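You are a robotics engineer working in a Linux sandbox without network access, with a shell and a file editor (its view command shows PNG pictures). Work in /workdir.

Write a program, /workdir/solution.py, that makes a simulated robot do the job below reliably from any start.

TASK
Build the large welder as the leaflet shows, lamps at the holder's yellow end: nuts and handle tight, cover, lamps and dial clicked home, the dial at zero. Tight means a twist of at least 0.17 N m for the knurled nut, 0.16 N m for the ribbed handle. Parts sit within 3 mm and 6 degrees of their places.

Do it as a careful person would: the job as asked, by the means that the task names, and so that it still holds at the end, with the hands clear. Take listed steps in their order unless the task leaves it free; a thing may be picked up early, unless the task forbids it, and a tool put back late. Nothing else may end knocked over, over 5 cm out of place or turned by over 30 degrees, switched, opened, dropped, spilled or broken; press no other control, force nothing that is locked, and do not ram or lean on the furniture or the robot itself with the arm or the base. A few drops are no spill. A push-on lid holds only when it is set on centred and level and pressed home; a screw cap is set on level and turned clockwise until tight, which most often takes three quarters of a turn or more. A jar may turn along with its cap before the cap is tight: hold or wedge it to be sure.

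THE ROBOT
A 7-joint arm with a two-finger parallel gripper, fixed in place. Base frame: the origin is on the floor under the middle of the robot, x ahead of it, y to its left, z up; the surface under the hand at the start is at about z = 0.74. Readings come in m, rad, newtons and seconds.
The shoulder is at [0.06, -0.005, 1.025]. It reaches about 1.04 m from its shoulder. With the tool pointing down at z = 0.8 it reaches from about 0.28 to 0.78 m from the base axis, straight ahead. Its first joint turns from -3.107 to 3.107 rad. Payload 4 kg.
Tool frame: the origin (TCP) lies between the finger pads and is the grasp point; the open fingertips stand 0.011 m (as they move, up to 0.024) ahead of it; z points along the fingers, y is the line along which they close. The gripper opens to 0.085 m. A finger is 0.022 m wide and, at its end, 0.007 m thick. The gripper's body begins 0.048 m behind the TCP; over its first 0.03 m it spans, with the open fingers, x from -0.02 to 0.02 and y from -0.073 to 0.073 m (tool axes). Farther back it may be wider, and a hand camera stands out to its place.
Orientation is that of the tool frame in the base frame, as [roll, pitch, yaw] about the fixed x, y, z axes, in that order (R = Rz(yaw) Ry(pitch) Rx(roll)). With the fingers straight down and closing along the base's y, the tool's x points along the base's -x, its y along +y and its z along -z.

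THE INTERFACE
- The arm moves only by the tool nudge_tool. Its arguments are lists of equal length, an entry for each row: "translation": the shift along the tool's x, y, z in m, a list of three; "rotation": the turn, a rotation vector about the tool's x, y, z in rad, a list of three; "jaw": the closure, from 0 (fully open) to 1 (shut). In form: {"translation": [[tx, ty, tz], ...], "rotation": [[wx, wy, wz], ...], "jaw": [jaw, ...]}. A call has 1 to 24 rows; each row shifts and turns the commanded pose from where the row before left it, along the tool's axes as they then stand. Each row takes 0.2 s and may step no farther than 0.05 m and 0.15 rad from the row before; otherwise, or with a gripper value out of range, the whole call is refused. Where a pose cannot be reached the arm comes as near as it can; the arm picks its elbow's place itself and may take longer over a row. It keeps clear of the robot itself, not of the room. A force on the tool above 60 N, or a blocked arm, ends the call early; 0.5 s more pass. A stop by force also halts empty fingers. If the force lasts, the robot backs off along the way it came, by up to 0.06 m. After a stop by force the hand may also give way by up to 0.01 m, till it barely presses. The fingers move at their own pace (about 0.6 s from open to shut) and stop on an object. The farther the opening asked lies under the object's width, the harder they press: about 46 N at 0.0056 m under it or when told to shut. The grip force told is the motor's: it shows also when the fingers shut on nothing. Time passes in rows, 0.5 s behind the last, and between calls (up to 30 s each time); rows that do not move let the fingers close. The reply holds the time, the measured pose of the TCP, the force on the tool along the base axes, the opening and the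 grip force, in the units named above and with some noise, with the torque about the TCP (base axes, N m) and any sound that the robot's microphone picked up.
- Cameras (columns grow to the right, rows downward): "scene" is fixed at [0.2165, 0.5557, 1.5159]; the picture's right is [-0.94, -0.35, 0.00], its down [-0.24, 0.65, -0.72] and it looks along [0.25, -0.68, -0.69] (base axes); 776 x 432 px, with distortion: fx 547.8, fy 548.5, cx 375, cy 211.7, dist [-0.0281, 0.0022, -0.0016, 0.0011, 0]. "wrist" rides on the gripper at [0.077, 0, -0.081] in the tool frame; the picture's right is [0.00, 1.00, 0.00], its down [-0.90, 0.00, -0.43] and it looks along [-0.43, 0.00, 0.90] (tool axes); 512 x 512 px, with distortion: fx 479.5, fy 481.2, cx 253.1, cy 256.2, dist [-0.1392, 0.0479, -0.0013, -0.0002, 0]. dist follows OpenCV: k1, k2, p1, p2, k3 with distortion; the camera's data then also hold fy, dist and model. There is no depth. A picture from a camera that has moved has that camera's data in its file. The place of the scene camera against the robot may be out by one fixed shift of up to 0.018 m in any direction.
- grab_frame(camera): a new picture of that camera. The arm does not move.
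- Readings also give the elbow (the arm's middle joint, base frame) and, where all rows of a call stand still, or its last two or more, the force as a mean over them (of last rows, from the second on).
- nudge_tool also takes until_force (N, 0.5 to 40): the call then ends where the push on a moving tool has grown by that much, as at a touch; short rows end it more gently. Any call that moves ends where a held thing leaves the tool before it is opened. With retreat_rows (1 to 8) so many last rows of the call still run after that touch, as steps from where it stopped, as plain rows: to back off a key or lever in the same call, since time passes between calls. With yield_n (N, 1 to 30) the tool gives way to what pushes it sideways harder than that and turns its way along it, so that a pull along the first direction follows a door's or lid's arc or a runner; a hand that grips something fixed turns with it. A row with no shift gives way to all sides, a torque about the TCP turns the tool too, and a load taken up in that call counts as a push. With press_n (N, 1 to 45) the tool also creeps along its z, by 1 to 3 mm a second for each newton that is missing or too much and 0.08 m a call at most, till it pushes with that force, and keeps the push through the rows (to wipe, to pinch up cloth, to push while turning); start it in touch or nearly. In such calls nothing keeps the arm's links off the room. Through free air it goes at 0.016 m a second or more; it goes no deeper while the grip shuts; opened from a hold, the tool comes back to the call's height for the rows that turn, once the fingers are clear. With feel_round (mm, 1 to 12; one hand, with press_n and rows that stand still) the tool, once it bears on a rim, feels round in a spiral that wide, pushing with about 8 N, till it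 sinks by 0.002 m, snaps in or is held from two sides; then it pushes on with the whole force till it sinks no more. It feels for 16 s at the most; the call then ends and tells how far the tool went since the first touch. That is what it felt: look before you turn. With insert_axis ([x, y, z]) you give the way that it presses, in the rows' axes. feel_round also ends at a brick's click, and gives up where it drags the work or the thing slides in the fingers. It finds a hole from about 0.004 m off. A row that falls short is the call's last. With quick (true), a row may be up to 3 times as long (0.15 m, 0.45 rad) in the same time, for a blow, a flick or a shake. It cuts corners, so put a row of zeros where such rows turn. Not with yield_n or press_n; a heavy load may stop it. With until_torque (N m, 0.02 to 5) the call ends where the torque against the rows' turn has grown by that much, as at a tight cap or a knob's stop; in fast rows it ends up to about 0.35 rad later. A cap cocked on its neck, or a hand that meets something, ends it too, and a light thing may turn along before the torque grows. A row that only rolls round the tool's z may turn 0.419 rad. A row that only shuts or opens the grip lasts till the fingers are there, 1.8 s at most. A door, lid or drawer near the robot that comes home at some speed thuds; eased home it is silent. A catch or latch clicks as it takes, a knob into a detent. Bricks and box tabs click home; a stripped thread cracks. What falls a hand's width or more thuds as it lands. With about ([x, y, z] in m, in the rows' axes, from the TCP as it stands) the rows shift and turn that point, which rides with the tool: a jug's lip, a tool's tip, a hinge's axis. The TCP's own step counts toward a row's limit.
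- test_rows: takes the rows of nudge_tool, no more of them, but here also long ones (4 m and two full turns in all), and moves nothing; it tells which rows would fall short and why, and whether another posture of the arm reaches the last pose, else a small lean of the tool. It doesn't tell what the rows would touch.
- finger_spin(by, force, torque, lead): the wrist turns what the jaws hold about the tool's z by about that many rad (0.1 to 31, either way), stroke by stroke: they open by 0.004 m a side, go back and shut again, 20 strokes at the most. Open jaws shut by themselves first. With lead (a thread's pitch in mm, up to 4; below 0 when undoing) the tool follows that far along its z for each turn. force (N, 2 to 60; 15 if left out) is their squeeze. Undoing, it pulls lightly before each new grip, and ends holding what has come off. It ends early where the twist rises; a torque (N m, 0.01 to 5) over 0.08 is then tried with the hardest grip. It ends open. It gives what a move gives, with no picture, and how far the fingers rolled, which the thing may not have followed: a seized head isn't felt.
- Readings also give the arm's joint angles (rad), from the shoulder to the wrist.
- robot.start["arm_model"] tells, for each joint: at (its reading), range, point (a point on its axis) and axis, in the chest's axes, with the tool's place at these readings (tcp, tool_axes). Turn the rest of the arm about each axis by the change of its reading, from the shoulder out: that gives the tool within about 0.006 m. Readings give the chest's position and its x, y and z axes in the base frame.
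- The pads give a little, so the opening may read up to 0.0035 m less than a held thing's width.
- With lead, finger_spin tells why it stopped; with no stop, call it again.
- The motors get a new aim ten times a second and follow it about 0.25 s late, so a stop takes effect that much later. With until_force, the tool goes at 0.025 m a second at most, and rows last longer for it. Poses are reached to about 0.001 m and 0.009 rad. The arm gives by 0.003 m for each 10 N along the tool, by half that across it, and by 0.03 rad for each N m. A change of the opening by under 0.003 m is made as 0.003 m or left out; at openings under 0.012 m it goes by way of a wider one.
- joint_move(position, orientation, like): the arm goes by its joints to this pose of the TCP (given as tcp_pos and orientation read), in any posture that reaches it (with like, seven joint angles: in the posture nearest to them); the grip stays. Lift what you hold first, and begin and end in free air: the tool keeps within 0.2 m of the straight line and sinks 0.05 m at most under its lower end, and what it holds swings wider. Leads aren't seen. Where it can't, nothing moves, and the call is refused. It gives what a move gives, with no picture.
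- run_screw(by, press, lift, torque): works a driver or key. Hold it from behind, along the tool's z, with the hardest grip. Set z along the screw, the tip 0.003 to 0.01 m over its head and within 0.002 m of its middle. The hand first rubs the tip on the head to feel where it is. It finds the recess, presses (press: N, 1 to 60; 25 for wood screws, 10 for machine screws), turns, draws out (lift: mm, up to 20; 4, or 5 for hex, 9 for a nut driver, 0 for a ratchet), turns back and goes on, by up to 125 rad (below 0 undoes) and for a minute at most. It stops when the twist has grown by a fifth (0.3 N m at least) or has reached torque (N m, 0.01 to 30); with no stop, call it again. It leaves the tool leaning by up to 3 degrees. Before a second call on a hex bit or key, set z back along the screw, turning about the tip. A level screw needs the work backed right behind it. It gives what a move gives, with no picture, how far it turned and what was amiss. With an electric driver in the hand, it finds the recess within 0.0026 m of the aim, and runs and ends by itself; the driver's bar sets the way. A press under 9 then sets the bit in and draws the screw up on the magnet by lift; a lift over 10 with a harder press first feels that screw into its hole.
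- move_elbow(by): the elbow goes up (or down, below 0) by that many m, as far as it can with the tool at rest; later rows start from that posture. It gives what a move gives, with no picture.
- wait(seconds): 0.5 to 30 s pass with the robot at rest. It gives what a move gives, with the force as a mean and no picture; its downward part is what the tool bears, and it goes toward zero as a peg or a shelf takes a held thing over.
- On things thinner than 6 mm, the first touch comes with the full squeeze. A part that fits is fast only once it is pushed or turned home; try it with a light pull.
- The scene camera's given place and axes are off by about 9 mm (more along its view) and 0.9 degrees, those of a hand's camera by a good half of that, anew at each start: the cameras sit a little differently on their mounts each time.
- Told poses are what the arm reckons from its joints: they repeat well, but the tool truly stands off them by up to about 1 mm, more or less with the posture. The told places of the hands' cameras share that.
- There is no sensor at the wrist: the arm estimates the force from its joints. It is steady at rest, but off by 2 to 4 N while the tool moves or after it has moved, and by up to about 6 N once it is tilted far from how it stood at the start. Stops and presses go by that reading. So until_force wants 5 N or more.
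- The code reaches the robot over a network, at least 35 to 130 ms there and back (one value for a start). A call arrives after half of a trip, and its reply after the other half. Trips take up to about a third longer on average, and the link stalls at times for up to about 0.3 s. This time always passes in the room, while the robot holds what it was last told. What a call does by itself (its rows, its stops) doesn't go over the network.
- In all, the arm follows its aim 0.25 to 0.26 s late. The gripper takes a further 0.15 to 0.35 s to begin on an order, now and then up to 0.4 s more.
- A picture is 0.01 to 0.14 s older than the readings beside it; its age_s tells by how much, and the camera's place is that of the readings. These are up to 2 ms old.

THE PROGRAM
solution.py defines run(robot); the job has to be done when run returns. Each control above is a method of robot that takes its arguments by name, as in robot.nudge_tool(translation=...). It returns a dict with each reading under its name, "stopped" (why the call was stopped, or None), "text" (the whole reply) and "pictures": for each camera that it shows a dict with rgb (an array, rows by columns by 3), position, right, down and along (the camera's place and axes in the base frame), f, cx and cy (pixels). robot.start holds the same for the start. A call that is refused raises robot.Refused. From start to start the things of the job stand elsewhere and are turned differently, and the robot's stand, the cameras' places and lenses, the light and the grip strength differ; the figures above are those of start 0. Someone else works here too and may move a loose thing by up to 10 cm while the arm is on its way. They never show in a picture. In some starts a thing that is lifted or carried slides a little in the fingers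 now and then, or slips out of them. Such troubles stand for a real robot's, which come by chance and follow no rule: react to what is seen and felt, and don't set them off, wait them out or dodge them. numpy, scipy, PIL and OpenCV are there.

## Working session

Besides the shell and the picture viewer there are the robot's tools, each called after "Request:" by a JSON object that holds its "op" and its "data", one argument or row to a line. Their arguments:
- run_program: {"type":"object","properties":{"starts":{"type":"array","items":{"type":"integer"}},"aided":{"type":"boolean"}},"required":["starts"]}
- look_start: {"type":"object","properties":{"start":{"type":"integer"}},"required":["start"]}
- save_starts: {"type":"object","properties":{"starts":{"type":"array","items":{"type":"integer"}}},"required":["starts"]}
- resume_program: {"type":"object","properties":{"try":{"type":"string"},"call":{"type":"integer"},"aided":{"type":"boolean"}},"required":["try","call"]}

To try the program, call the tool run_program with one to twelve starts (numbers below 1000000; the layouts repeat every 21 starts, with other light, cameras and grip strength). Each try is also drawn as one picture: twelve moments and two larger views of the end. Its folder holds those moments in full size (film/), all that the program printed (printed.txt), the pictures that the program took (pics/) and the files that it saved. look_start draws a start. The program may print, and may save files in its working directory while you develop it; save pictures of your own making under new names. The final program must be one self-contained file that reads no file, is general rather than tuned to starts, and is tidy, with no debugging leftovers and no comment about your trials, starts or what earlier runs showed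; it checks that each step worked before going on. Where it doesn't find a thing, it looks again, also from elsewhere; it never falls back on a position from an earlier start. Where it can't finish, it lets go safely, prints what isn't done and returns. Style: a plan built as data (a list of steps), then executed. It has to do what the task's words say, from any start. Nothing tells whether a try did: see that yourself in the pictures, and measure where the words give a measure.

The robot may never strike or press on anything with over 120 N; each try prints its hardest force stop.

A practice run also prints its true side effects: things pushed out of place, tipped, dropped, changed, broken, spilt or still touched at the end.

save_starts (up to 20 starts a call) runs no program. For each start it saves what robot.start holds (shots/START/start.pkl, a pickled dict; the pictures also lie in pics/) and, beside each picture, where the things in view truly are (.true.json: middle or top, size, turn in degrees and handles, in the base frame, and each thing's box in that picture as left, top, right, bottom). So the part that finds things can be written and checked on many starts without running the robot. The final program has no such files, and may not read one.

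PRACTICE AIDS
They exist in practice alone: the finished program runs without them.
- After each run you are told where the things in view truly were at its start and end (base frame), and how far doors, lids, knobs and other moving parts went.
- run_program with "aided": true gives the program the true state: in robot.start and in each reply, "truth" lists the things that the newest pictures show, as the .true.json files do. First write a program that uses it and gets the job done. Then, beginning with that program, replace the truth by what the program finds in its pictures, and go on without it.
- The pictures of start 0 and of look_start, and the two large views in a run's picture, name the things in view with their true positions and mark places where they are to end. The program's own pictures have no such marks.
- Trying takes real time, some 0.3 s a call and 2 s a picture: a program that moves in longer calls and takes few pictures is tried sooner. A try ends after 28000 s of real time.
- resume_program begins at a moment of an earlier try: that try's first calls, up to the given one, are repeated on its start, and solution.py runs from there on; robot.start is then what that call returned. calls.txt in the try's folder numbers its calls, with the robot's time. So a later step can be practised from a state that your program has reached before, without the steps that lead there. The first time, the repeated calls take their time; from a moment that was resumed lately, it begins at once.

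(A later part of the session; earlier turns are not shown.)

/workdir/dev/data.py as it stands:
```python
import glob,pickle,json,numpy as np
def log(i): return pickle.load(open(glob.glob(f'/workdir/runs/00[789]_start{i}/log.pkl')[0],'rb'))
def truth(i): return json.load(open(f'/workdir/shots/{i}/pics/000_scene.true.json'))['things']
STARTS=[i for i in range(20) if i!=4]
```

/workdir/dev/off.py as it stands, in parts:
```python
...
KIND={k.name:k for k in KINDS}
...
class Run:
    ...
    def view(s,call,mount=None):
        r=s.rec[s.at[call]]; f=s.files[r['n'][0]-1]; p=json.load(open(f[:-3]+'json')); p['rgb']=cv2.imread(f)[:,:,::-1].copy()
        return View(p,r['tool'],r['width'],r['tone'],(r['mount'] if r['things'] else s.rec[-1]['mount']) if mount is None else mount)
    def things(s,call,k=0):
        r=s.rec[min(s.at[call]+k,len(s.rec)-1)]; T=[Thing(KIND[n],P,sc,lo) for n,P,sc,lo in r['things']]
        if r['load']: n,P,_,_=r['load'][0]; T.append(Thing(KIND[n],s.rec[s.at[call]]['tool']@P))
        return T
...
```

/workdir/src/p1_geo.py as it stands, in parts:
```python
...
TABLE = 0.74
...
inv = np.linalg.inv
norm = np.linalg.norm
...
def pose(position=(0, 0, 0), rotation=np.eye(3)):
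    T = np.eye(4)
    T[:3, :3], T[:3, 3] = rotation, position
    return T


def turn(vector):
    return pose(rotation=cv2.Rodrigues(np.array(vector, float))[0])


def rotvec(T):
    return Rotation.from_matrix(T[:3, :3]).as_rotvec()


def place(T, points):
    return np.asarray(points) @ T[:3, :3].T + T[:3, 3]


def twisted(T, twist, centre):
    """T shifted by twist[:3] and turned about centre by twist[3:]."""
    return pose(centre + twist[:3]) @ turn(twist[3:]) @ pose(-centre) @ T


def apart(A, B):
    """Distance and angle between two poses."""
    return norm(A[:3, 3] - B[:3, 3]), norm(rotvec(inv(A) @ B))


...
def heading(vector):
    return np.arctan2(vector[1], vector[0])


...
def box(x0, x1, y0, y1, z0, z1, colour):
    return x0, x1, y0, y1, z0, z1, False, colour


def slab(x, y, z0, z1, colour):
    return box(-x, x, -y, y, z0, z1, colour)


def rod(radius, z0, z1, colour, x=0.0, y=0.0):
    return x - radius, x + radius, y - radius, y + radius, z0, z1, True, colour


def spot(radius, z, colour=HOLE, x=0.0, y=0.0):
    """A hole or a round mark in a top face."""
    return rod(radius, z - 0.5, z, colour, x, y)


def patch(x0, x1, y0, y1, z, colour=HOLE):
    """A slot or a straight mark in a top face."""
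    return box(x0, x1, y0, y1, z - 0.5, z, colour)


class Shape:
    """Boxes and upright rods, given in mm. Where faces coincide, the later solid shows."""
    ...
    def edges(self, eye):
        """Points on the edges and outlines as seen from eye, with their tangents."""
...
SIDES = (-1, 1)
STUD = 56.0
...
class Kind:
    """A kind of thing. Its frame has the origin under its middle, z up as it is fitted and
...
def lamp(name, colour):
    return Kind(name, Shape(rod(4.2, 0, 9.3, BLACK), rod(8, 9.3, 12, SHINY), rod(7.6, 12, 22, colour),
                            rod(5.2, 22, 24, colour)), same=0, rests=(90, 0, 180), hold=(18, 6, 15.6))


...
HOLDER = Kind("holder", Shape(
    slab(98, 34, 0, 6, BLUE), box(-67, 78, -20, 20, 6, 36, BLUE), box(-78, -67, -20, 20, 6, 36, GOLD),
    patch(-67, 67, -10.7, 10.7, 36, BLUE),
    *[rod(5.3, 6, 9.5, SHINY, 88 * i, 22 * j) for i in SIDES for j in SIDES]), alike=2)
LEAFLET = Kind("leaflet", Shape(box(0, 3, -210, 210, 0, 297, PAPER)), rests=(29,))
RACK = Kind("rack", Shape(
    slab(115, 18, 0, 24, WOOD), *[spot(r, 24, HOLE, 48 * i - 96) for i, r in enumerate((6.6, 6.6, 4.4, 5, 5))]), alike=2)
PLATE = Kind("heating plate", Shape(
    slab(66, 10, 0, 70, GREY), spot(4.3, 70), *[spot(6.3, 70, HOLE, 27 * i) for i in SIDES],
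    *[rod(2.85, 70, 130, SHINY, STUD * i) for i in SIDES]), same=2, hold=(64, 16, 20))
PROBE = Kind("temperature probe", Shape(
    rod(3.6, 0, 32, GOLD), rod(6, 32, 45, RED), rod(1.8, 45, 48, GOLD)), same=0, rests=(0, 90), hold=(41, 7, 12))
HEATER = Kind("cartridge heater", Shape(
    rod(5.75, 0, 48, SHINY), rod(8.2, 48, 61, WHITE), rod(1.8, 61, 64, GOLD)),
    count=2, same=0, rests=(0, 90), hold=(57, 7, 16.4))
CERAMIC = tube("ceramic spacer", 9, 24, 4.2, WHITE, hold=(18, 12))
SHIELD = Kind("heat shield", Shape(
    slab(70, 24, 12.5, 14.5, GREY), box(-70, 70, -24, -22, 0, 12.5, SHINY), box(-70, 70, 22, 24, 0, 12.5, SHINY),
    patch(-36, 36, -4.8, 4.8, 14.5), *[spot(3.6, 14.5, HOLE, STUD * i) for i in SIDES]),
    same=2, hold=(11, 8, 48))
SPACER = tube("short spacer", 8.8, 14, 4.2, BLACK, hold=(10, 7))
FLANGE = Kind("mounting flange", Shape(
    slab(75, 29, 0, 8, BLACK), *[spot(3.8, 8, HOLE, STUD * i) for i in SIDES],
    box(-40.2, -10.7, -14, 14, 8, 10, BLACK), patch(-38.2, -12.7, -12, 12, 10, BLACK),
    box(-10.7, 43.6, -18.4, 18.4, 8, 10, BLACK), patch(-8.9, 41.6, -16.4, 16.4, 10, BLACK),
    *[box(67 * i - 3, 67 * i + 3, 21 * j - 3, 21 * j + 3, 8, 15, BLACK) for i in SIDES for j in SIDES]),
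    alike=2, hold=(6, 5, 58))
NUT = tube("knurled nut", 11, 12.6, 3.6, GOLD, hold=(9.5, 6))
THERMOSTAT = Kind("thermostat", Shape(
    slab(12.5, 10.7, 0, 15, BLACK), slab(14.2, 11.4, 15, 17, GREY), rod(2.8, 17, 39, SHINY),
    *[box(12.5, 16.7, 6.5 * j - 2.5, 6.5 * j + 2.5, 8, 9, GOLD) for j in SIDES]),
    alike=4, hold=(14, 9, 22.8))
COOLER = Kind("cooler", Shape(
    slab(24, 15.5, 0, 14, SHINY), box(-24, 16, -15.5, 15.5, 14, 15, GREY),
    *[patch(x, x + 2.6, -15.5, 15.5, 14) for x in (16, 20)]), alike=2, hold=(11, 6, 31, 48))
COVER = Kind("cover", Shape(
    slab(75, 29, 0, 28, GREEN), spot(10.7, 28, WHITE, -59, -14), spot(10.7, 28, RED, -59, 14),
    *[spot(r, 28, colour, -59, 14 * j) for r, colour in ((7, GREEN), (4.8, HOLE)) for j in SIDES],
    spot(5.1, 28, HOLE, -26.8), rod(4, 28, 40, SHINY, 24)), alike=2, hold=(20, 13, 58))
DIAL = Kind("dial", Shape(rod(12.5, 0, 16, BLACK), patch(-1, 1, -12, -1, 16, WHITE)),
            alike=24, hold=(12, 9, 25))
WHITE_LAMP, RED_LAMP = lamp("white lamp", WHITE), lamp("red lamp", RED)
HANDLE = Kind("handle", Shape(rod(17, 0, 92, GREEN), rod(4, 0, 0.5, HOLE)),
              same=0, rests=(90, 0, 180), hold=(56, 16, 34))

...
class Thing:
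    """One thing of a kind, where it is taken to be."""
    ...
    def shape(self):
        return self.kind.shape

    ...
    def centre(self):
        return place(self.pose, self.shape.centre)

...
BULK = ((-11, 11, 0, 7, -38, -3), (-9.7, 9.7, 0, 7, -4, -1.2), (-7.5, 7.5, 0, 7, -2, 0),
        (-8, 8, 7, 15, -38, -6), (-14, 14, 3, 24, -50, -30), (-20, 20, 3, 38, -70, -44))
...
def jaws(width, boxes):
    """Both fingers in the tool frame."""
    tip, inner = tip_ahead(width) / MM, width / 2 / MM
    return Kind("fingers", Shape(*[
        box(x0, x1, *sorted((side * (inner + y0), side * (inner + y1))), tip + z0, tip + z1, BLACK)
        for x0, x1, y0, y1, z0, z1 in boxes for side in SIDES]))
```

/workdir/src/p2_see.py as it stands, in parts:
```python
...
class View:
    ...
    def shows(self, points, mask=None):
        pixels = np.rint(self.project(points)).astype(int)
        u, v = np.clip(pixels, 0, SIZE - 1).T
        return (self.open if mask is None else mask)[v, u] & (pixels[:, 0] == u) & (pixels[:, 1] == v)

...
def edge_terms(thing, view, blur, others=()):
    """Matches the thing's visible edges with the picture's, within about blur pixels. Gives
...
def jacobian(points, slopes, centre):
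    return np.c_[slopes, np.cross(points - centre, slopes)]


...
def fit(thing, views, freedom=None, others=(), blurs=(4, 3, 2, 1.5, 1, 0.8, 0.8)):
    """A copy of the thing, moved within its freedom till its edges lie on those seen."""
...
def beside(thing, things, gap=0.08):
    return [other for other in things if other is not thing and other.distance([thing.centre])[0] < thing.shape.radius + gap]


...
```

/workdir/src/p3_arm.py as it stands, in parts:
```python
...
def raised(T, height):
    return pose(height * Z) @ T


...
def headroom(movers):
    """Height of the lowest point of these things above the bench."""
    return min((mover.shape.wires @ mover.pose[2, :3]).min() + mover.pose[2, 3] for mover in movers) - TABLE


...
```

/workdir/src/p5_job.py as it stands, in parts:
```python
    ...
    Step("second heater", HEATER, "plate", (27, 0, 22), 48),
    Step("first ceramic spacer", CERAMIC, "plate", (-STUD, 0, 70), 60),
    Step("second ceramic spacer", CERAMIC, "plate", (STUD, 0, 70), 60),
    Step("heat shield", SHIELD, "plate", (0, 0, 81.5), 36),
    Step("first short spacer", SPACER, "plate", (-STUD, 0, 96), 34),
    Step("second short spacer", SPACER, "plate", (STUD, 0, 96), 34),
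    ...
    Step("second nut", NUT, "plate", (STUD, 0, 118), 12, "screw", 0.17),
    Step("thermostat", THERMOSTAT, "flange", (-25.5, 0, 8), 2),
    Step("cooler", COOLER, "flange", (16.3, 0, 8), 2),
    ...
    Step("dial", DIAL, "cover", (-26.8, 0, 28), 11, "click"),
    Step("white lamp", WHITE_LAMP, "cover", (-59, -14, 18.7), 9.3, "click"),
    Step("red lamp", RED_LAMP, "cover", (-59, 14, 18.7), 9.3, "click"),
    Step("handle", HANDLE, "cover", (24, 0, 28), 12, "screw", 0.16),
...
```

View /workdir/view/a.png

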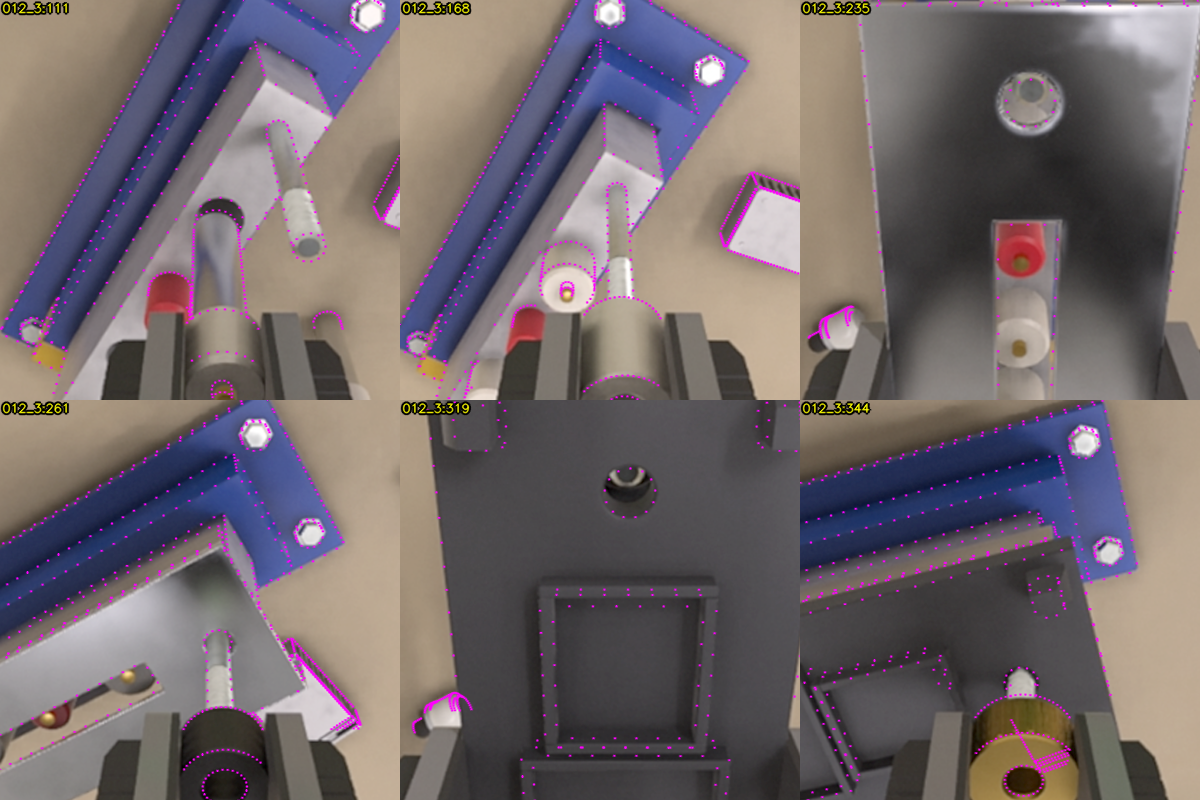

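```bash
cd /workdir/dev && export OMP_NUM_THREADS=1 OPENBLAS_NUM_THREADS=1 && cat > dims.py <<'E'
from off import *
S=SIDES
def lampf(c): return lambda r=4.2,h=9.3,rr=8,hr=12,R=7.6,H=22,rt=5.2,T=24:(rod(r,0,h,BLACK),rod(rr,h,hr,SHINY),rod(R,hr,H,c),rod(rt,H,T,c))
B={
'holder':lambda x=98,y=34,b=6,wx=78,wy=20,h=36,xb=67,sx=67,sy=10.7,bx=88,by=22,br=5.3,bh=9.5:(slab(x,y,0,b,BLUE),box(-xb,wx,-wy,wy,b,h,BLUE),box(-wx,-xb,-wy,wy,b,h,GOLD),patch(-sx,sx,-sy,sy,h,BLUE),*[rod(br,b,bh,SHINY,bx*i,by*j) for i in S for j in S]),
'rack':lambda x=115,y=18,h=24,p=48,r1=6.6,r2=4.4,r3=5:(slab(x,y,0,h,WOOD),*[spot(r,h,HOLE,p*(i-2)) for i,r in enumerate((r1,r1,r2,r3,r3))]),
'heating plate':lambda x=66,y=10,h=70,r0=4.3,r1=6.3,hx=27,sx=56,sr=2.7,tz=108,tr=2.95,cz=129,cr=1.8,top=130:(slab(x,y,0,h,GREY),spot(r0,h),*[spot(r1,h,HOLE,hx*i) for i in S],*[s for i in S for s in (rod(sr,h,tz,SHINY,sx*i),rod(tr,tz,cz,SHINY,sx*i),rod(cr,cz,top,SHINY,sx*i))]),
'temperature probe':lambda r=3.6,h=32,R=6,H=44,n=1.8,T=48:(rod(r,0,h,GOLD),rod(R,h,H,RED),rod(n,H,T,GOLD)),
'cartridge heater':lambda r=5.75,h=48,R=8,H=60,n=1.8,T=64:(rod(r,0,h,SHINY),rod(R,h,H,WHITE),rod(n,H,T,GOLD)),
'ceramic spacer':lambda R=9,H=24,r=4.2:(rod(R,0,H,WHITE),spot(r,H,SHINY)),
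'short spacer':lambda R=8.8,H=14,r=4.2:(rod(R,0,H,BLACK),spot(r,H,SHINY)),
'knurled nut':lambda R=11,H=12.6,r=3.6:(rod(R,0,H,GOLD),spot(r,H,SHINY)),
'heat shield':lambda x=70,y=24,h=14.5,t=12.5,yi=22,sx=36,sy=4.8,r=3.6,hx=56:(slab(x,y,t,h,GREY),box(-x,x,-y,-yi,0,t,SHINY),box(-x,x,yi,y,0,t,SHINY),patch(-sx,sx,-sy,sy,h),*[spot(r,h,HOLE,hx*i) for i in S]),
'mounting flange':lambda x=75,y=29,h=8,r=3.8,hx=56,H=10,a0=-38.2,a1=-12.7,ay=12,b0=-8.9,b1=41.6,by=16.4,w=2,px=67,py=21,pw=3,T=15:(slab(x,y,0,h,BLACK),*[spot(r,h,HOLE,hx*i) for i in S],box(a0-w,a1+w,-ay-w,ay+w,h,H,BLACK),patch(a0,a1,-ay,ay,H,BLACK),box(b0-w,b1+w,-by-w,by+w,h,H,BLACK),patch(b0,b1,-by,by,H,BLACK),*[box(px*i-pw,px*i+pw,py*j-pw,py*j+pw,h,T,BLACK) for i in S for j in S]),
'thermostat':lambda x=12.5,y=10.7,h=15,X=14.2,Y=11.4,H=17,r=2.8,T=39,tx=16.7,ty=6.5,tw=2.5,tz=8:(slab(x,y,0,h,BLACK),slab(X,Y,h,H,GREY),rod(r,H,T,SHINY),*[box(x,tx,ty*j-tw,ty*j+tw,tz,tz+1,GOLD) for j in S]),
'cooler':lambda x=24,y=15.5,h=14,p=16,H=15,f0=16,f1=20,w=2.6:(slab(x,y,0,h,SHINY),box(-x,p,-y,y,h,H,GREY),*[patch(f,f+w,-y,y,h) for f in (f0,f1)]),
'cover':lambda x=75,y=29,h=28,R=10.7,lx=-59,ly=14,r=7,rh=4.8,dr=5.1,dx=-26.8,sr=4,T=40,sx=24:(slab(x,y,0,h,GREEN),spot(R,h,WHITE,lx,-ly),spot(R,h,RED,lx,ly),*[spot(q,h,c,lx,ly*j) for q,c in ((r,GREEN),(rh,HOLE)) for j in S],spot(dr,h,HOLE,dx),rod(sr,h,T,SHINY,sx)),
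'dial':lambda R=12.5,H=16,w=1,y0=-12,y1=-1:(rod(R,0,H,BLACK),patch(-w,w,y0,y1,H,WHITE)),
'white lamp':lampf(WHITE),'red lamp':lampf(RED),
'handle':lambda R=17,H=92,r=4:(rod(R,0,H,GREEN),rod(r,0,.5,HOLE)),
}
E
cat > ba.py <<'E'
from dims import *
import inspect,scipy.sparse as sp,scipy.sparse.linalg as sl
P={n:{k:float(p.default) for k,p in inspect.signature(f).parameters.items()} for n,f in B.items()}; P0={n:dict(p) for n,p in P.items()}
names=[(n,k) for n in P for k in P[n]]; ix={a:i for i,a in enumerate(names)}; N=len(names)
runs=[Run(a.replace('_','_start')) for a in sys.argv[1:]]
obs=[]; inst=[]   # inst: dict(kind,pose,held,free,run)
for ri,r in enumerate(runs):
    r.i0=N; N+=7; r.M=r.rec[-1]['mount']; r.x=np.zeros(7); cur={}; n0=len([q for q in r.rec if not q['things']]); held=None
    first=next(q for q in r.rec if q['things'])
    for j,q in enumerate(r.rec[:-1]):
        c=q['n'][1]; T=r.things(c,1) if j>=n0 else [Thing(KIND[n],p,sc,lo) for n,p,sc,lo in first['things']]
        if j>=n0 and bool(q['load'])!=bool(r.rec[j+1]['load']):
            T=r.things(c,0)
            if q['load']: continue
        if j==n0 or bool(q['load'])!=bool(r.rec[j-1]['load']) and not q['load']: cur={}
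        v=r.view(c,r.M); v.labels=None; items=[]
        for t in T:
            isheld=bool(q['load']) and t is T[-1]
            if t.kind.name not in B or norm(t.centre-v.eye)>(.46 if j<n0 else .3) or not v.shows(t.centre[None],v.inside)[0] or (t.score<.4 and not isheld): continue
            p=inv(v.tool)@t.pose if isheld else t.pose
            key=next((k for k,I in cur.items() if I['kind'] is t.kind and I['held']==isheld and apart(I['p0'],p)[0]<.004),None)
            if key is None:
                key=len(inst); up=headroom([t])>.003; I=dict(kind=t.kind,p0=p,held=isheld,i0=N,x=np.zeros(6),up=up,n=0); N+=6; inst.append(I); cur[key]=I
                lean=np.arccos(np.clip(p[2,2],-1,1))
                if not isheld and lean<.1: I['p0']=pose(p[:3,3])@turn(heading(p[:3,0])*Z)
                I['sig']=np.r_[.002,.002,.002 if up or isheld else 1e-4,[.004 if isheld else 1e-4]*2,.1 if t.kind.same or lean>.5 and not isheld else 1e-4]
            cur[key]['n']+=1; items.append((cur[key],[o for o in beside(t,T) if o is not t]+([T[-1]] if q['load'] and not isheld else [])+[Thing(jaws(round(v.width,3),BULK),v.tool)]))
        if items: v.inside=v.inside; obs.append((r,v,items))
print(len(obs),len(inst),N)
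def terms(thing,view,blur,others):
    box_={}
    orig=thing.shape.edges(place(inv(thing.pose),view.eye))[0]; W=place(thing.pose,orig)
    pts,sl_,of,w=edge_terms(thing,view,blur,others)
    d={a.tobytes():i for i,a in enumerate(W)}
    return pts,sl_,of,w,np.array([d[a.tobytes()] for a in pts],int),orig
for it,blur in enumerate((2,1.5,1,1,.8,.8)):
    K={n:Kind(n,Shape(*B[n](**P[n]))) for n in B}; KE={n:{k:Shape(*B[n](**{**P[n],k:P[n][k]+1e-5})) for k in P[n]} for n in B}
    for n in B:
        for k in P[n]: KE[n][k].spacing=K[n].shape.spacing
    H=sp.lil_matrix((N,N)); H=np.zeros((N,N),np.float64); g=np.zeros(N); sc={}
    for r,v,items in obs:
        v.pose=raised(v.told,r.x[6])@r.M@twisted(np.eye(4),r.x[:6],np.zeros(3)); v.eye=v.pose[:3,3]; tool=raised(v.tool,r.x[6])
        for I,others in items+[(None,())]:
            if I is None:
                v.fingers.pose=tool; pts,s,of,w=edge_terms(v.fingers,v,blur); w=w*.15
                J=-jacobian(place(inv(v.pose),pts),s@v.pose[:3,:3],0); idx=np.arange(r.i0,r.i0+6)
            else:
                if I['n']<2: continue
                n=I['kind'].name; c=place(I['p0'],I['kind'].shape.centre); p=twisted(I['p0'],I['x'],c); F=tool if I['held'] else np.eye(4)
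                t=Thing(K[n],F@p); pts,s,of,w,keep,orig=terms(t,v,blur,others)
                if len(pts)<5: continue
                sc.setdefault(n,[]).append(w.mean()); eye=place(inv(t.pose),v.eye); sl_=s@t.pose[:3,:3]; D=[]
                for k in P[n]:
                    e=KE[n][k].edges(eye)[0]; D.append(((e-orig)[keep]*sl_).sum(1)/1e-5 if e.shape==orig.shape else 0*of)
                J=np.c_[-jacobian(place(inv(v.pose),pts),s@v.pose[:3,:3],0),-s[:,2]*(not I['held']),jacobian(place(inv(F),pts),s@F[:3,:3],c),np.array(D).T]
                idx=np.r_[r.i0:r.i0+7,I['i0']:I['i0']+6,[ix[n,k] for k in P[n]]]; w=w*min(1,60/len(w))*(.3 if I['held'] else 1)
            H[np.ix_(idx,idx)]+=(J.T*w)@J/blur**2; g[idx]+=J.T@(w*of)/blur**2
    for a,i in ix.items(): H[i,i]+=1/.5**2; g[i]-=(P[a[0]][a[1]]-P0[a[0]][a[1]])/.5**2
    for r in runs:
        s=np.r_[[.003]*3,[.005]*3,.0005]**-2.; i=np.arange(r.i0,r.i0+7); H[i,i]+=s; g[i]-=s*r.x
    for I in inst:
        s=I['sig']**-2.; i=np.arange(I['i0'],I['i0']+6); H[i,i]+=s; g[i]-=s*I['x']
    d=sl.spsolve(sp.csc_matrix(H),g)*(1.3 if it<5 else 1); del H
    for a,i in ix.items(): P[a[0]][a[1]]+=d[i]
    for r in runs: r.x=r.x+d[r.i0:r.i0+7]
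    for I in inst: I['x']=I['x']+d[I['i0']:I['i0']+6]
    print(it,'%.3f'%np.mean([np.mean(a) for a in sc.values()]),end='; ',flush=True)
print()
for r in runs: print(r.d[-11:],r.x*1000)
for n in P: print(n,'%.2f'%np.mean(sc.get(n,[0])),' '.join('%s=%.2f'%(k,v) for k,v in P[n].items()))
for n in B:
    zs=[1000*(twisted(I['p0'],I['x'],place(I['p0'],I['kind'].shape.centre))[2,3]-TABLE) for I in inst if I['kind'].name==n and I['up'] and not I['held'] and I['n']>1]
    hs=[I['x']*1000 for I in inst if I['kind'].name==n and I['held'] and I['n']>1]
    if zs: print(n,'z %.1f+-%.1f'%(np.median(zs),np.std(zs)),'held',np.mean(hs,0)[:3] if hs else '',np.std(hs,0)[:3] if hs else '')
E
time python3 ba.py 012_3 012_7 012_11 2>&1 | tail -40
```

```text
332 409 2612
0 0.831; 1 0.813; 2 0.772; 3 0.777; 4 0.749; 5 0.749; 
/012_start3 [ 0.02 -0.29 -0.03 -0.7   0.09  0.56 -0.36]
/012_start7 [ 0.09 -0.14 -0.07  0.25 -0.69  0.86 -0.16]
012_start11 [ 0.01 -0.26  0.23 -0.54 -0.17 -0.58 -0.27]
holder 0.78 x=97.92 y=33.72 b=5.34 wx=78.18 wy=19.87 h=35.66 xb=67.87 sx=67.32 sy=10.78 bx=88.00 by=21.87 br=5.42 bh=8.56
rack 0.80 x=114.80 y=17.97 h=23.39 p=47.97 r1=6.68 r2=4.70 r3=5.25
heating plate 0.68 x=65.90 y=10.07 h=69.72 r0=4.35 r1=6.39 hx=27.05 sx=56.04 sr=2.93 tz=109.59 tr=2.89 cz=128.25 cr=2.03 top=129.26
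temperature probe 0.68 r=3.72 h=31.33 R=5.93 H=45.39 n=1.57 T=48.50
cartridge heater 0.67 r=5.86 h=47.59 R=8.20 H=62.73 n=1.63 T=64.80
ceramic spacer 0.74 R=9.01 H=23.05 r=3.36
short spacer 0.79 R=8.68 H=13.61 r=4.19
knurled nut 0.80 R=10.90 H=11.86 r=3.37
heat shield 0.75 x=69.93 y=23.91 h=14.57 t=14.16 yi=22.81 sx=35.83 sy=4.83 r=3.59 hx=55.94
mounting flange 0.75 x=75.04 y=28.81 h=7.67 r=3.85 hx=56.05 H=9.15 a0=-39.14 a1=-11.94 ay=12.14 b0=-8.52 b1=42.30 by=16.68 w=1.60 px=66.96 py=21.71 pw=2.82 T=14.55
thermostat 0.74 x=12.62 y=10.56 h=15.92 X=14.38 Y=11.47 H=16.14 r=2.67 T=37.94 tx=15.59 ty=6.39 tw=2.40 tz=7.78
cooler 0.77 x=23.46 y=15.57 h=13.94 p=16.88 H=14.06 f0=16.22 f1=19.99 w=1.61
cover 0.81 x=74.76 y=28.90 h=27.74 R=10.98 lx=-58.89 ly=13.98 r=6.74 rh=4.37 dr=4.72 dx=-26.89 sr=3.91 T=39.03 sx=24.10
dial 0.82 R=12.54 H=15.58 w=1.60 y0=-12.59 y1=-0.43
white lamp 0.69 r=4.11 h=8.93 rr=7.79 hr=11.57 R=7.90 H=22.93 rt=5.21 T=23.87
red lamp 0.72 r=4.16 h=9.17 rr=7.59 hr=12.10 R=7.29 H=22.49 rt=4.68 T=23.89
handle 0.73 R=16.40 H=92.43 r=3.87
heating plate z 7.9+-0.3 held [ 0.09 -0.18 -0.34] [0.09 0.08 0.1 ]
temperature probe z 45.8+-1.0 held [-0.97  0.14  2.53] [1.33 0.1  1.9 ]
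cartridge heater z 29.8+-0.8 held [-1.81  0.09  3.89] [0.88 0.1  0.9 ]
ceramic spacer z 77.9+-0.5 held [ 0.57  0.03 -1.14] [0.63 0.05 0.74]
short spacer z 103.7+-0.1 held [-0.28  0.06  0.36] [0.34 0.09 0.21]
knurled nut z 126.2+-0.3 held [ 0.32 -0.02 -0.88] [0.14 0.01 0.25]
heat shield z 88.8+-0.7 held [ 0.23 -0.11 -0.24] [0.39 0.01 0.07]
mounting flange z 117.5+-0.5 held [ 0.23 -0.06 -0.44] [0.14 0.02 0.11]
real	0m41.466s
user	0m39.868s
sys	0m1.243s
```

```bash
cd /workdir
cd dev && export OMP_NUM_THREADS=1 OPENBLAS_NUM_THREADS=1 && python3 v.py 012_3:100,102,106,111,127,151 012_7:113,118 -k heater -r -s 300 -n 4
```

```text
(no output)
```

View /workdir/view/a.png

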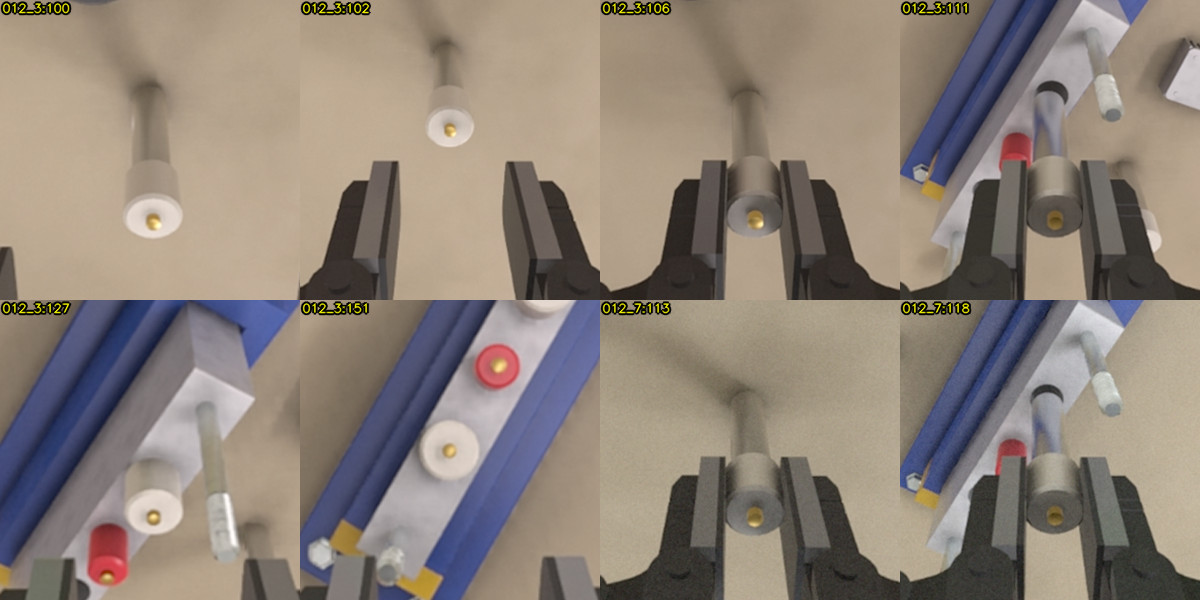

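```bash
cd /workdir/dev && export OMP_NUM_THREADS=1 OPENBLAS_NUM_THREADS=1 && sed -i "s/lambda r=3.6,h=32,R=6,H=44,n=1.8,T=48:/lambda r=3.7,h=32,R=6,H=47.5,n=1.7,T=51:/; s/lambda r=5.75,h=48,R=8,H=60,n=1.8,T=64:/lambda r=5.8,h=48,R=8.1,H=63.7,n=1.7,T=67:/; s/lambda R=9,H=24,r=4.2:/lambda R=9,H=23.5,r=3.4:/" dims.py && python3 ba.py 012_3 012_7 012_11 2>&1 | grep -e probe -e heater -e ceramic -e start
```

```text
/012_start3 [ 0.03 -0.28 -0.02 -0.72  0.03  0.58 -0.33]
/012_start7 [ 0.1  -0.14 -0.07  0.28 -0.7   0.91 -0.12]
012_start11 [ 0.01 -0.25  0.23 -0.51 -0.16 -0.6  -0.24]
temperature probe 0.75 r=3.73 h=31.57 R=6.00 H=46.68 n=1.83 T=49.97
cartridge heater 0.68 r=5.81 h=47.52 R=8.21 H=62.81 n=1.73 T=66.02
ceramic spacer 0.73 R=9.01 H=23.07 r=3.35
temperature probe z 45.8+-0.6 held [-0.32  0.09  0.66] [0.56 0.06 0.58]
cartridge heater z 29.8+-0.5 held [ 0.4  -0.03 -0.66] [0.95 0.1  1.17]
ceramic spacer z 77.9+-0.5 held [ 0.51  0.02 -1.06] [0.61 0.03 0.71]
```

```bash
cd /workdir && grep -v -e EXTRA -e stock runs/012_start11/log.txt | tail -22 | cut -c1-130; echo; grep -v -e EXTRA runs/012_start7/log.txt | tail -7 | cut -c1-130
```

```text
 136  231   last look cartridge heater (603.5 -187.6 772.0) yaw 0.0 lean 0.0 s 0.64 [-1.3 0.4 0.0 | 0 0 0] lean 0
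 139  236   gripped 16.4 of 16.4, 23 N [0.3 0.0 -0.1 | 4 1 4] [-0.3  4.5  1.4]
 140  236   in hand [4.3 0.1 -6.0 | -0 -6 0] [0.4 0.2 - e 0.70 0.57
 143  241   in hand [-1.4 0.1 2.0 | 0 9 -0] [-0.2 0.1  e 0.62 0.65
 143  241   base [0.0 -0.2 0.0 | -0 -0 -2] arm [0.0 -0.5 0.2 | 2 -2 2]
 145  242   in hand [-1.0 0.1 2.2 | 0 18 -0] [-0.2 0.1  e 0.64 0.62
 145  242   base [0.1 0.0 0.0 | -0 -0 -2] arm [-0.1 0.1 -0.0 | 1 -2 1]
 148  245   over [0.0 -0.3 3.5 | 1 -5 1] [0.7 2.4 4.7]
 149  246   stop stopped in row 4: the force on the tool changed by as much as was aske [0.6 -0.8 49.8 | 1 -2 2] [-0.6  1.4  0.2]
 149  246   down: short 54.3 [0.6 -0.8 54.3 | 1 -2 2] [-0.6  1.4  0.2]
 150  248   stop stopped in row 4: the force on the tool changed by as much as was aske [0.1 -0.4 49.8 | 1 -2 2] [-0.1  0.2  0.2]
 150  248   down: short 54.3 [0.1 -0.4 54.3 | 1 -2 2] [-0.1  0.2  0.2]
 152  265   felt: [1.0 -0.7 52.3 | -2 -4 11] [-1.3  3.7  7.9] None : [0.0008, -0.0002, -0.0016]
c
 153  266   stop stopped in row 5: the force on the tool changed by as much as was aske [0.9 -1.8 47.6 | 0 -8 -0] [0.7 2.7 1.7]
 153  266   down: short 52.1 [1.0 -1.9 52.1 | 0 -8 -0] [0.7 2.7 1.7]
 154  268   stop stopped in row 4: the force on the tool changed by as much as was aske [0.5 -0.9 47.8 | -5 -2 2] [1.7 1.2 1. ]
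 154  268   down: short 52.3 [0.6 -1.0 52.3 | -4 -2 2] [1.7 1.2 1. ]
 161  275   base [0.4 -0.1 0.0 | -0 -0 -3]
 161  275   check cartridge heater (550.6 -163.2 854.0) yaw -59.6 lean 0.3 s 0.16 [1.6 -0.1 52.4 | -1 -5 8] from release [0.2 -0.2
 161  275 == first ceramic spacer cpu 39 [-0.28, 0.7, 0.24, 1.19, -0.24, 1.4, -0.51]
 163  279 END cpu 39

 398  955   check knurled nut (550.8 -183.9 871.5) yaw -137.6 lean 0.7 s 0.78 [1.9 1.2 -0.5 | 15 2 -2150] from release [0.0 -0.2 -
 398  955 == thermostat cpu 48 [-0.12, 0.57, 0.56, 1.48, -0.48, 1.18, -1.61]
 404  966   seen thermostat (724.5 -412.8 758.8) yaw 42.4 lean 0.0 s 0.03 [-0.1 0.5 -0.7 | 0 0 17]
 404  966   sought thermostat (727.5 -484.8 759.5) yaw 47.2 lean 0.0 s 0.60
 408  973   seen dial (678.5 -479.9 747.4) yaw -107.6 lean 0.0 s 0.77 [0.2 -0.1 -0.6 | 0 0 53]
 408  973   seen thermostat (728.0 -484.6 759.0) yaw 45.6 lean 0.0 s 0.61 [0.4 0.2 -0.5 | 0 0 -28]
 408  973 END cpu 50
```

```bash
cd /workdir && python3 - <<'E'
def sub(f,a,b):
    s=open(f).read(); assert a in s,(f,a); open(f,'w').write(s.replace(a,b,1))
f='src/p1_geo.py'
sub(f,'''Shape(rod(4.2, 0, 9.3, BLACK), rod(8, 9.3, 12, SHINY), rod(7.6, 12, 22, colour),
                            rod(5.2, 22, 24, colour))''','''Shape(rod(4.15, 0, 9.1, BLACK), rod(7.8, 9.1, 11.9, SHINY), rod(7.6, 11.9, 22.7, colour),
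                            rod(5, 22.7, 24, colour))''')
sub(f,'''    slab(98, 34, 0, 6, BLUE), box(-67, 78, -20, 20, 6, 36, BLUE), box(-78, -67, -20, 20, 6, 36, GOLD),
    patch(-67, 67, -10.7, 10.7, 36, BLUE),
    *[rod(5.3, 6, 9.5, SHINY, 88 * i, 22 * j)''','''    slab(97.9, 33.8, 0, 5.6, BLUE), box(-67.8, 78.1, -19.9, 19.9, 5.6, 35.9, BLUE),
    box(-78.1, -67.8, -19.9, 19.9, 5.6, 35.9, GOLD), patch(-67.3, 67.3, -10.8, 10.8, 35.9, BLUE),
    *[rod(5.4, 5.6, 8.8, SHINY, 88 * i, 21.9 * j)''')
sub(f,"slab(115, 18, 0, 24, WOOD), *[spot(r, 24, HOLE, 48 * i - 96) for i, r in enumerate((6.6, 6.6, 4.4, 5, 5))]), alike=2)",
"slab(114.8, 18, 0, 23.7, WOOD), *[spot(r, 23.7, HOLE, 48 * i - 96) for i, r in enumerate((6.7, 6.7, 4.7, 5.2, 5.2))]),\n    alike=2)")
sub(f,'''    slab(66, 10, 0, 70, GREY), spot(4.3, 70), *[spot(6.3, 70, HOLE, 27 * i) for i in SIDES],
    *[rod(2.85, 70, 130, SHINY, STUD * i) for i in SIDES]), same=2''','''    slab(65.9, 10.05, 0, 69.9, GREY), spot(4.35, 69.9), *[spot(6.4, 69.9, HOLE, 27 * i) for i in SIDES],
    *[rod(r, low, high, SHINY, STUD * i) for r, low, high in ((2.9, 69.9, 109.8), (2.9, 109.8, 128.5), (2, 128.5, 129.6))
      for i in SIDES]), same=2''')
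sub(f,"rod(3.6, 0, 32, GOLD), rod(6, 32, 45, RED), rod(1.8, 45, 48, GOLD)), same=0, rests=(0, 90), hold=(41, 7, 12))","rod(3.7, 0, 31.8, GOLD), rod(6, 31.8, 47, RED), rod(1.8, 47, 50.2, GOLD)), same=0, rests=(0, 90), hold=(42, 8, 12.2))")
sub(f,"rod(5.75, 0, 48, SHINY), rod(8.2, 48, 61, WHITE), rod(1.8, 61, 64, GOLD)),\n    count=2, same=0, rests=(0, 90), hold=(57, 7, 16.4))","rod(5.8, 0, 47.8, SHINY), rod(8.2, 47.8, 63.1, WHITE), rod(1.75, 63.1, 66.3, GOLD)),\n    count=2, same=0, rests=(0, 90), hold=(58, 8, 16.4))")
sub(f,'9, 24, 4.2, WHITE','9, 23.4, 3.4, WHITE')
sub(f,'8.8, 14, 4.2, BLACK','8.7, 13.8, 4.2, BLACK')
sub(f,'11, 12.6, 3.6, GOLD, hold=(9.5, 6)','10.9, 12, 3.4, GOLD, hold=(9, 5.5)')
sub(f,'''    slab(70, 24, 12.5, 14.5, GREY), box(-70, 70, -24, -22, 0, 12.5, SHINY), box(-70, 70, 22, 24, 0, 12.5, SHINY),
    patch(-36, 36, -4.8, 4.8, 14.5), *[spot(3.6, 14.5, HOLE, STUD * i) for i in SIDES]),''','''    slab(69.9, 23.9, 13.6, 14.8, GREY), *[box(-69.9, 69.9, 23.3 * j - 0.6, 23.3 * j + 0.6, 0, 13.6, SHINY) for j in SIDES],
    patch(-35.8, 35.8, -4.8, 4.8, 14.8), *[spot(3.6, 14.8, HOLE, STUD * i) for i in SIDES]),''')
sub(f,'''    slab(75, 29, 0, 8, BLACK), *[spot(3.8, 8, HOLE, STUD * i) for i in SIDES],
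    box(-40.2, -10.7, -14, 14, 8, 10, BLACK), patch(-38.2, -12.7, -12, 12, 10, BLACK),
    box(-10.7, 43.6, -18.4, 18.4, 8, 10, BLACK), patch(-8.9, 41.6, -16.4, 16.4, 10, BLACK),
    *[box(67 * i - 3, 67 * i + 3, 21 * j - 3, 21 * j + 3, 8, 15, BLACK)''','''    slab(75, 28.8, 0, 7.9, BLACK), *[spot(3.85, 7.9, HOLE, STUD * i) for i in SIDES],
    box(-40.8, -10.3, -13.7, 13.7, 7.9, 9.5, BLACK), patch(-39.2, -11.9, -12.1, 12.1, 9.5, BLACK),
    box(-10.1, 43.9, -18.3, 18.3, 7.9, 9.5, BLACK), patch(-8.5, 42.3, -16.7, 16.7, 9.5, BLACK),
    *[box(67 * i - 2.8, 67 * i + 2.8, 21.7 * j - 2.8, 21.7 * j + 2.8, 7.9, 14.8, BLACK)''')
sub(f,'''    slab(12.5, 10.7, 0, 15, BLACK), slab(14.2, 11.4, 15, 17, GREY), rod(2.8, 17, 39, SHINY),
    *[box(12.5, 16.7, 6.5 * j - 2.5, 6.5 * j + 2.5, 8, 9, GOLD) for j in SIDES]),
    alike=4, hold=(14, 9, 22.8))''','''    slab(12.6, 10.6, 0, 15.4, BLACK), slab(14.4, 11.5, 15.4, 16.4, GREY), rod(2.7, 16.4, 38.2, SHINY),
    *[box(12.6, 15.8, 6.4 * j - 2.4, 6.4 * j + 2.4, 7.9, 8.9, GOLD) for j in SIDES]),
    alike=4, hold=(14, 9, 23, 29.5))''')
sub(f,'''    slab(24, 15.5, 0, 14, SHINY), box(-24, 16, -15.5, 15.5, 14, 15, GREY),
    *[patch(x, x + 2.6, -15.5, 15.5, 14) for x in (16, 20)])''','''    slab(23.6, 15.5, 0, 13.9, SHINY), box(-23.6, 16.5, -15.5, 15.5, 13.9, 14.4, GREY),
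    *[patch(x, x + 2, -15.5, 15.5, 13.9) for x in (16.5, 20)])''')
sub(f,'''    slab(75, 29, 0, 28, GREEN), spot(10.7, 28, WHITE, -59, -14), spot(10.7, 28, RED, -59, 14),
    *[spot(r, 28, colour, -59, 14 * j) for r, colour in ((7, GREEN), (4.8, HOLE)) for j in SIDES],
    spot(5.1, 28, HOLE, -26.8), rod(4, 28, 40, SHINY, 24))''','''    slab(74.8, 28.9, 0, 28, GREEN), spot(11, 28, WHITE, -59, -14), spot(11, 28, RED, -59, 14),
    *[spot(r, 28, colour, -59, 14 * j) for r, colour in ((6.75, GREEN), (4.5, HOLE)) for j in SIDES],
    spot(4.8, 28, HOLE, -26.9), rod(3.9, 28, 39.3, SHINY, 24))''')
sub(f,"rod(12.5, 0, 16, BLACK), patch(-1, 1, -12, -1, 16, WHITE)","rod(12.5, 0, 15.8, BLACK), patch(-1.5, 1.5, -12.4, -0.5, 15.8, WHITE)")
sub(f,"rod(17, 0, 92, GREEN), rod(4, 0, 0.5, HOLE)","rod(16.5, 0, 92.4, GREEN), rod(3.9, 0, 0.5, HOLE)")
sub(f,"hold=(56, 16, 34)","hold=(56, 16, 33)")
E
cd dev; export OMP_NUM_THREADS=1 OPENBLAS_NUM_THREADS=1; cat > t12.py <<'E'
from off import *
for name in sys.argv[1:]:
    r=Run(name.replace('_','_start')); prev=False; s=''
    for j,q in enumerate(r.rec):
        if q['load']:
            c=q['n'][1]; v=r.view(c)
            if not prev: n,P,_,_=q['load'][0]; s+='\n'+n[:9]+' %d:'%c; k=0
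            k+=1
            if k>3: continue
            tool=v.tool; held=Thing(KIND[n],tool@P); o=[Thing(jaws(round(v.width,3),BULK),tool)]
            fr=np.array([np.r_[.002*tool[:3,0],0,0,0],np.r_[.0005*tool[:3,1],0,0,0],np.r_[.002*tool[:3,2],0,0,0],np.r_[0,0,0,.02*tool[:3,1]]])
            a=fit(held,[v],fr,o); b=fit(held,[v],fr[:2]*.4,o)
            d=lambda t:place(inv(tool),t.centre)*1000-place(P,t.shape.centre)*1000
            s+=' (%.1f %.1f p%.0f|%.1f %.1f)'%(d(a)[0],d(a)[2],rotvec(inv(tool)@a.pose@inv(P))[1]*1000,*d(b)[:2])
        prev=bool(q['load'])
    print(name,s)
E
python3 t12.py 012_3 012_7 012_11; grep -h gripped ../runs/012_start11/log.txt | cut -c10-45
```

```text
012_3 
heating p 56: (-0.4 0.0 p2|-0.6 -0.3) (-0.4 -0.0 p2|-0.6 -0.3) (-0.4 -0.1 p2|-0.6 -0.3)
temperatu 81: (0.8 -0.1 p10|0.6 0.0) (0.4 -0.1 p-9|0.5 0.2) (0.5 -0.1 p-9|0.5 0.1)
cartridge 106: (0.2 1.0 p6|0.8 -0.1) (-0.3 1.5 p1|0.8 -0.3) (-0.4 1.6 p2|0.8 -0.1)
cartridge 137: (0.8 0.4 p14|0.7 0.0) (-0.1 1.2 p-0|0.7 0.1) (-0.1 1.3 p1|0.8 0.1)
ceramic s 163: (-0.7 0.4 p-6|-0.3 -0.0) (-0.9 0.7 p-7|-0.3 0.0) (-1.1 0.8 p-2|-0.3 -0.0)
ceramic s 203: (-0.5 0.1 p-10|-0.4 0.0) (-1.2 0.9 p-1|-0.4 -0.0) (-1.2 0.9 p-1|-0.4 -0.1)
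heat shie 230: (0.3 0.2 p-8|0.5 -0.2) (0.1 0.4 p-18|0.5 -0.2) (0.1 0.3 p-13|0.4 -0.2)
short spa 256: (-0.4 0.5 p-18|-0.0 0.2) (-1.1 1.3 p14|-0.1 0.2) (-1.2 1.4 p17|-0.1 0.2)
short spa 285: (-0.2 -0.0 p-9|-0.3 -0.1) (-1.2 1.1 p17|-0.4 -0.0) (-1.1 1.0 p19|-0.4 0.0)
mounting  314: (0.2 -0.1 p-8|0.2 0.0) (0.2 -0.1 p0|0.2 -0.2) (0.2 -0.2 p-1|0.2 -0.2)
knurled n 339: (0.1 -0.9 p-3|-0.5 -0.0) (0.1 -1.0 p-3|-0.6 0.1) (0.0 -0.9 p-7|-0.6 -0.0)
knurled n 370: (0.2 -0.4 p0|-0.1 -0.0)
012_7 
heating p 58: (-0.2 -0.1 p-2|-0.2 -0.1) (-0.2 -0.1 p-2|-0.2 -0.1) (-0.2 -0.2 p-2|-0.2 -0.1)
temperatu 83: (0.3 0.2 p-5|0.5 -0.2) (0.3 0.1 p-12|0.5 -0.3) (0.2 0.2 p-11|0.5 -0.2)
cartridge 113: (-0.1 1.2 p-3|0.8 -0.1) (-0.1 1.3 p-1|0.9 -0.1) (-0.1 1.4 p1|0.9 -0.1)
cartridge 143: (0.0 1.1 p-4|0.9 -0.0) (0.4 0.7 p-3|0.9 0.0) (0.2 1.1 p2|0.9 0.0)
ceramic s 174: (-0.7 0.2 p-16|-0.4 -0.1) (-1.0 0.7 p-10|-0.3 -0.0) (-1.0 0.7 p-7|-0.4 -0.0)
ceramic s 204: (-0.4 0.2 p-14|-0.3 -0.0) (-1.1 1.1 p-7|-0.2 0.0) (-1.1 1.1 p-13|-0.2 0.0)
heat shie 231: (-0.5 0.2 p-7|-0.4 -0.0) (-0.7 0.2 p-12|-0.5 0.0) (-0.7 0.2 p-10|-0.5 -0.0)
short spa 256: (-0.6 0.4 p-24|-0.2 -0.2) (-1.1 1.1 p-13|-0.3 0.1) (-1.5 1.6 p7|-0.3 -0.0)
short spa 281: (-0.5 0.9 p28|0.1 0.0) (-0.3 0.6 p-6|0.2 0.1) (-0.2 0.5 p-24|0.3 0.1)
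mounting  306: (0.0 -0.3 p5|-0.0 -0.0) (0.1 0.3 p0|0.0 0.1) (0.1 -0.0 p-3|-0.0 0.0)
knurled n 331: (-0.0 -0.4 p-2|-0.3 -0.0) (-0.0 -0.5 p-6|-0.3 0.1) (-0.2 -0.3 p-8|-0.4 0.0)
knurled n 362: (0.2 -0.3 p-1|0.0 0.0) (-0.2 0.3 p-10|0.0 -0.0)
knurled n 379: (-0.0 -0.6 p-8|-0.4 0.1) (-0.3 -0.3 p-16|-0.4 -0.0) (-0.4 -0.2 p-19|-0.4 0.0)
012_11 
heating p 56: (-0.2 -0.2 p-3|-0.1 -0.2) (-0.1 -0.2 p-2|-0.1 -0.2) (-0.1 -0.2 p-1|-0.1 -0.2)
temperatu 81: (1.9 -1.3 p-5|0.9 -0.0) (1.7 -1.3 p-19|0.9 0.0) (2.6 -2.7 p-20|0.8 0.0)
cartridge 110: (1.6 -0.7 p4|1.0 -0.1) (0.7 0.3 p-2|0.9 -0.2) (0.8 0.2 p1|1.0 -0.2)
cartridge 140: (2.1 -1.8 p3|0.7 0.1) (0.5 0.3 p-1|0.7 0.1) (0.4 0.4 p-2|0.7 0.1)
   gripped 20.0 of 20.0, 36 N [0.2 0
   gripped 12.5 of 12.0, 24 N [0.5 0
   gripped 16.0 of 16.4, 23 N [-0.2 
   gripped 16.4 of 16.4, 23 N [0.3 0
```

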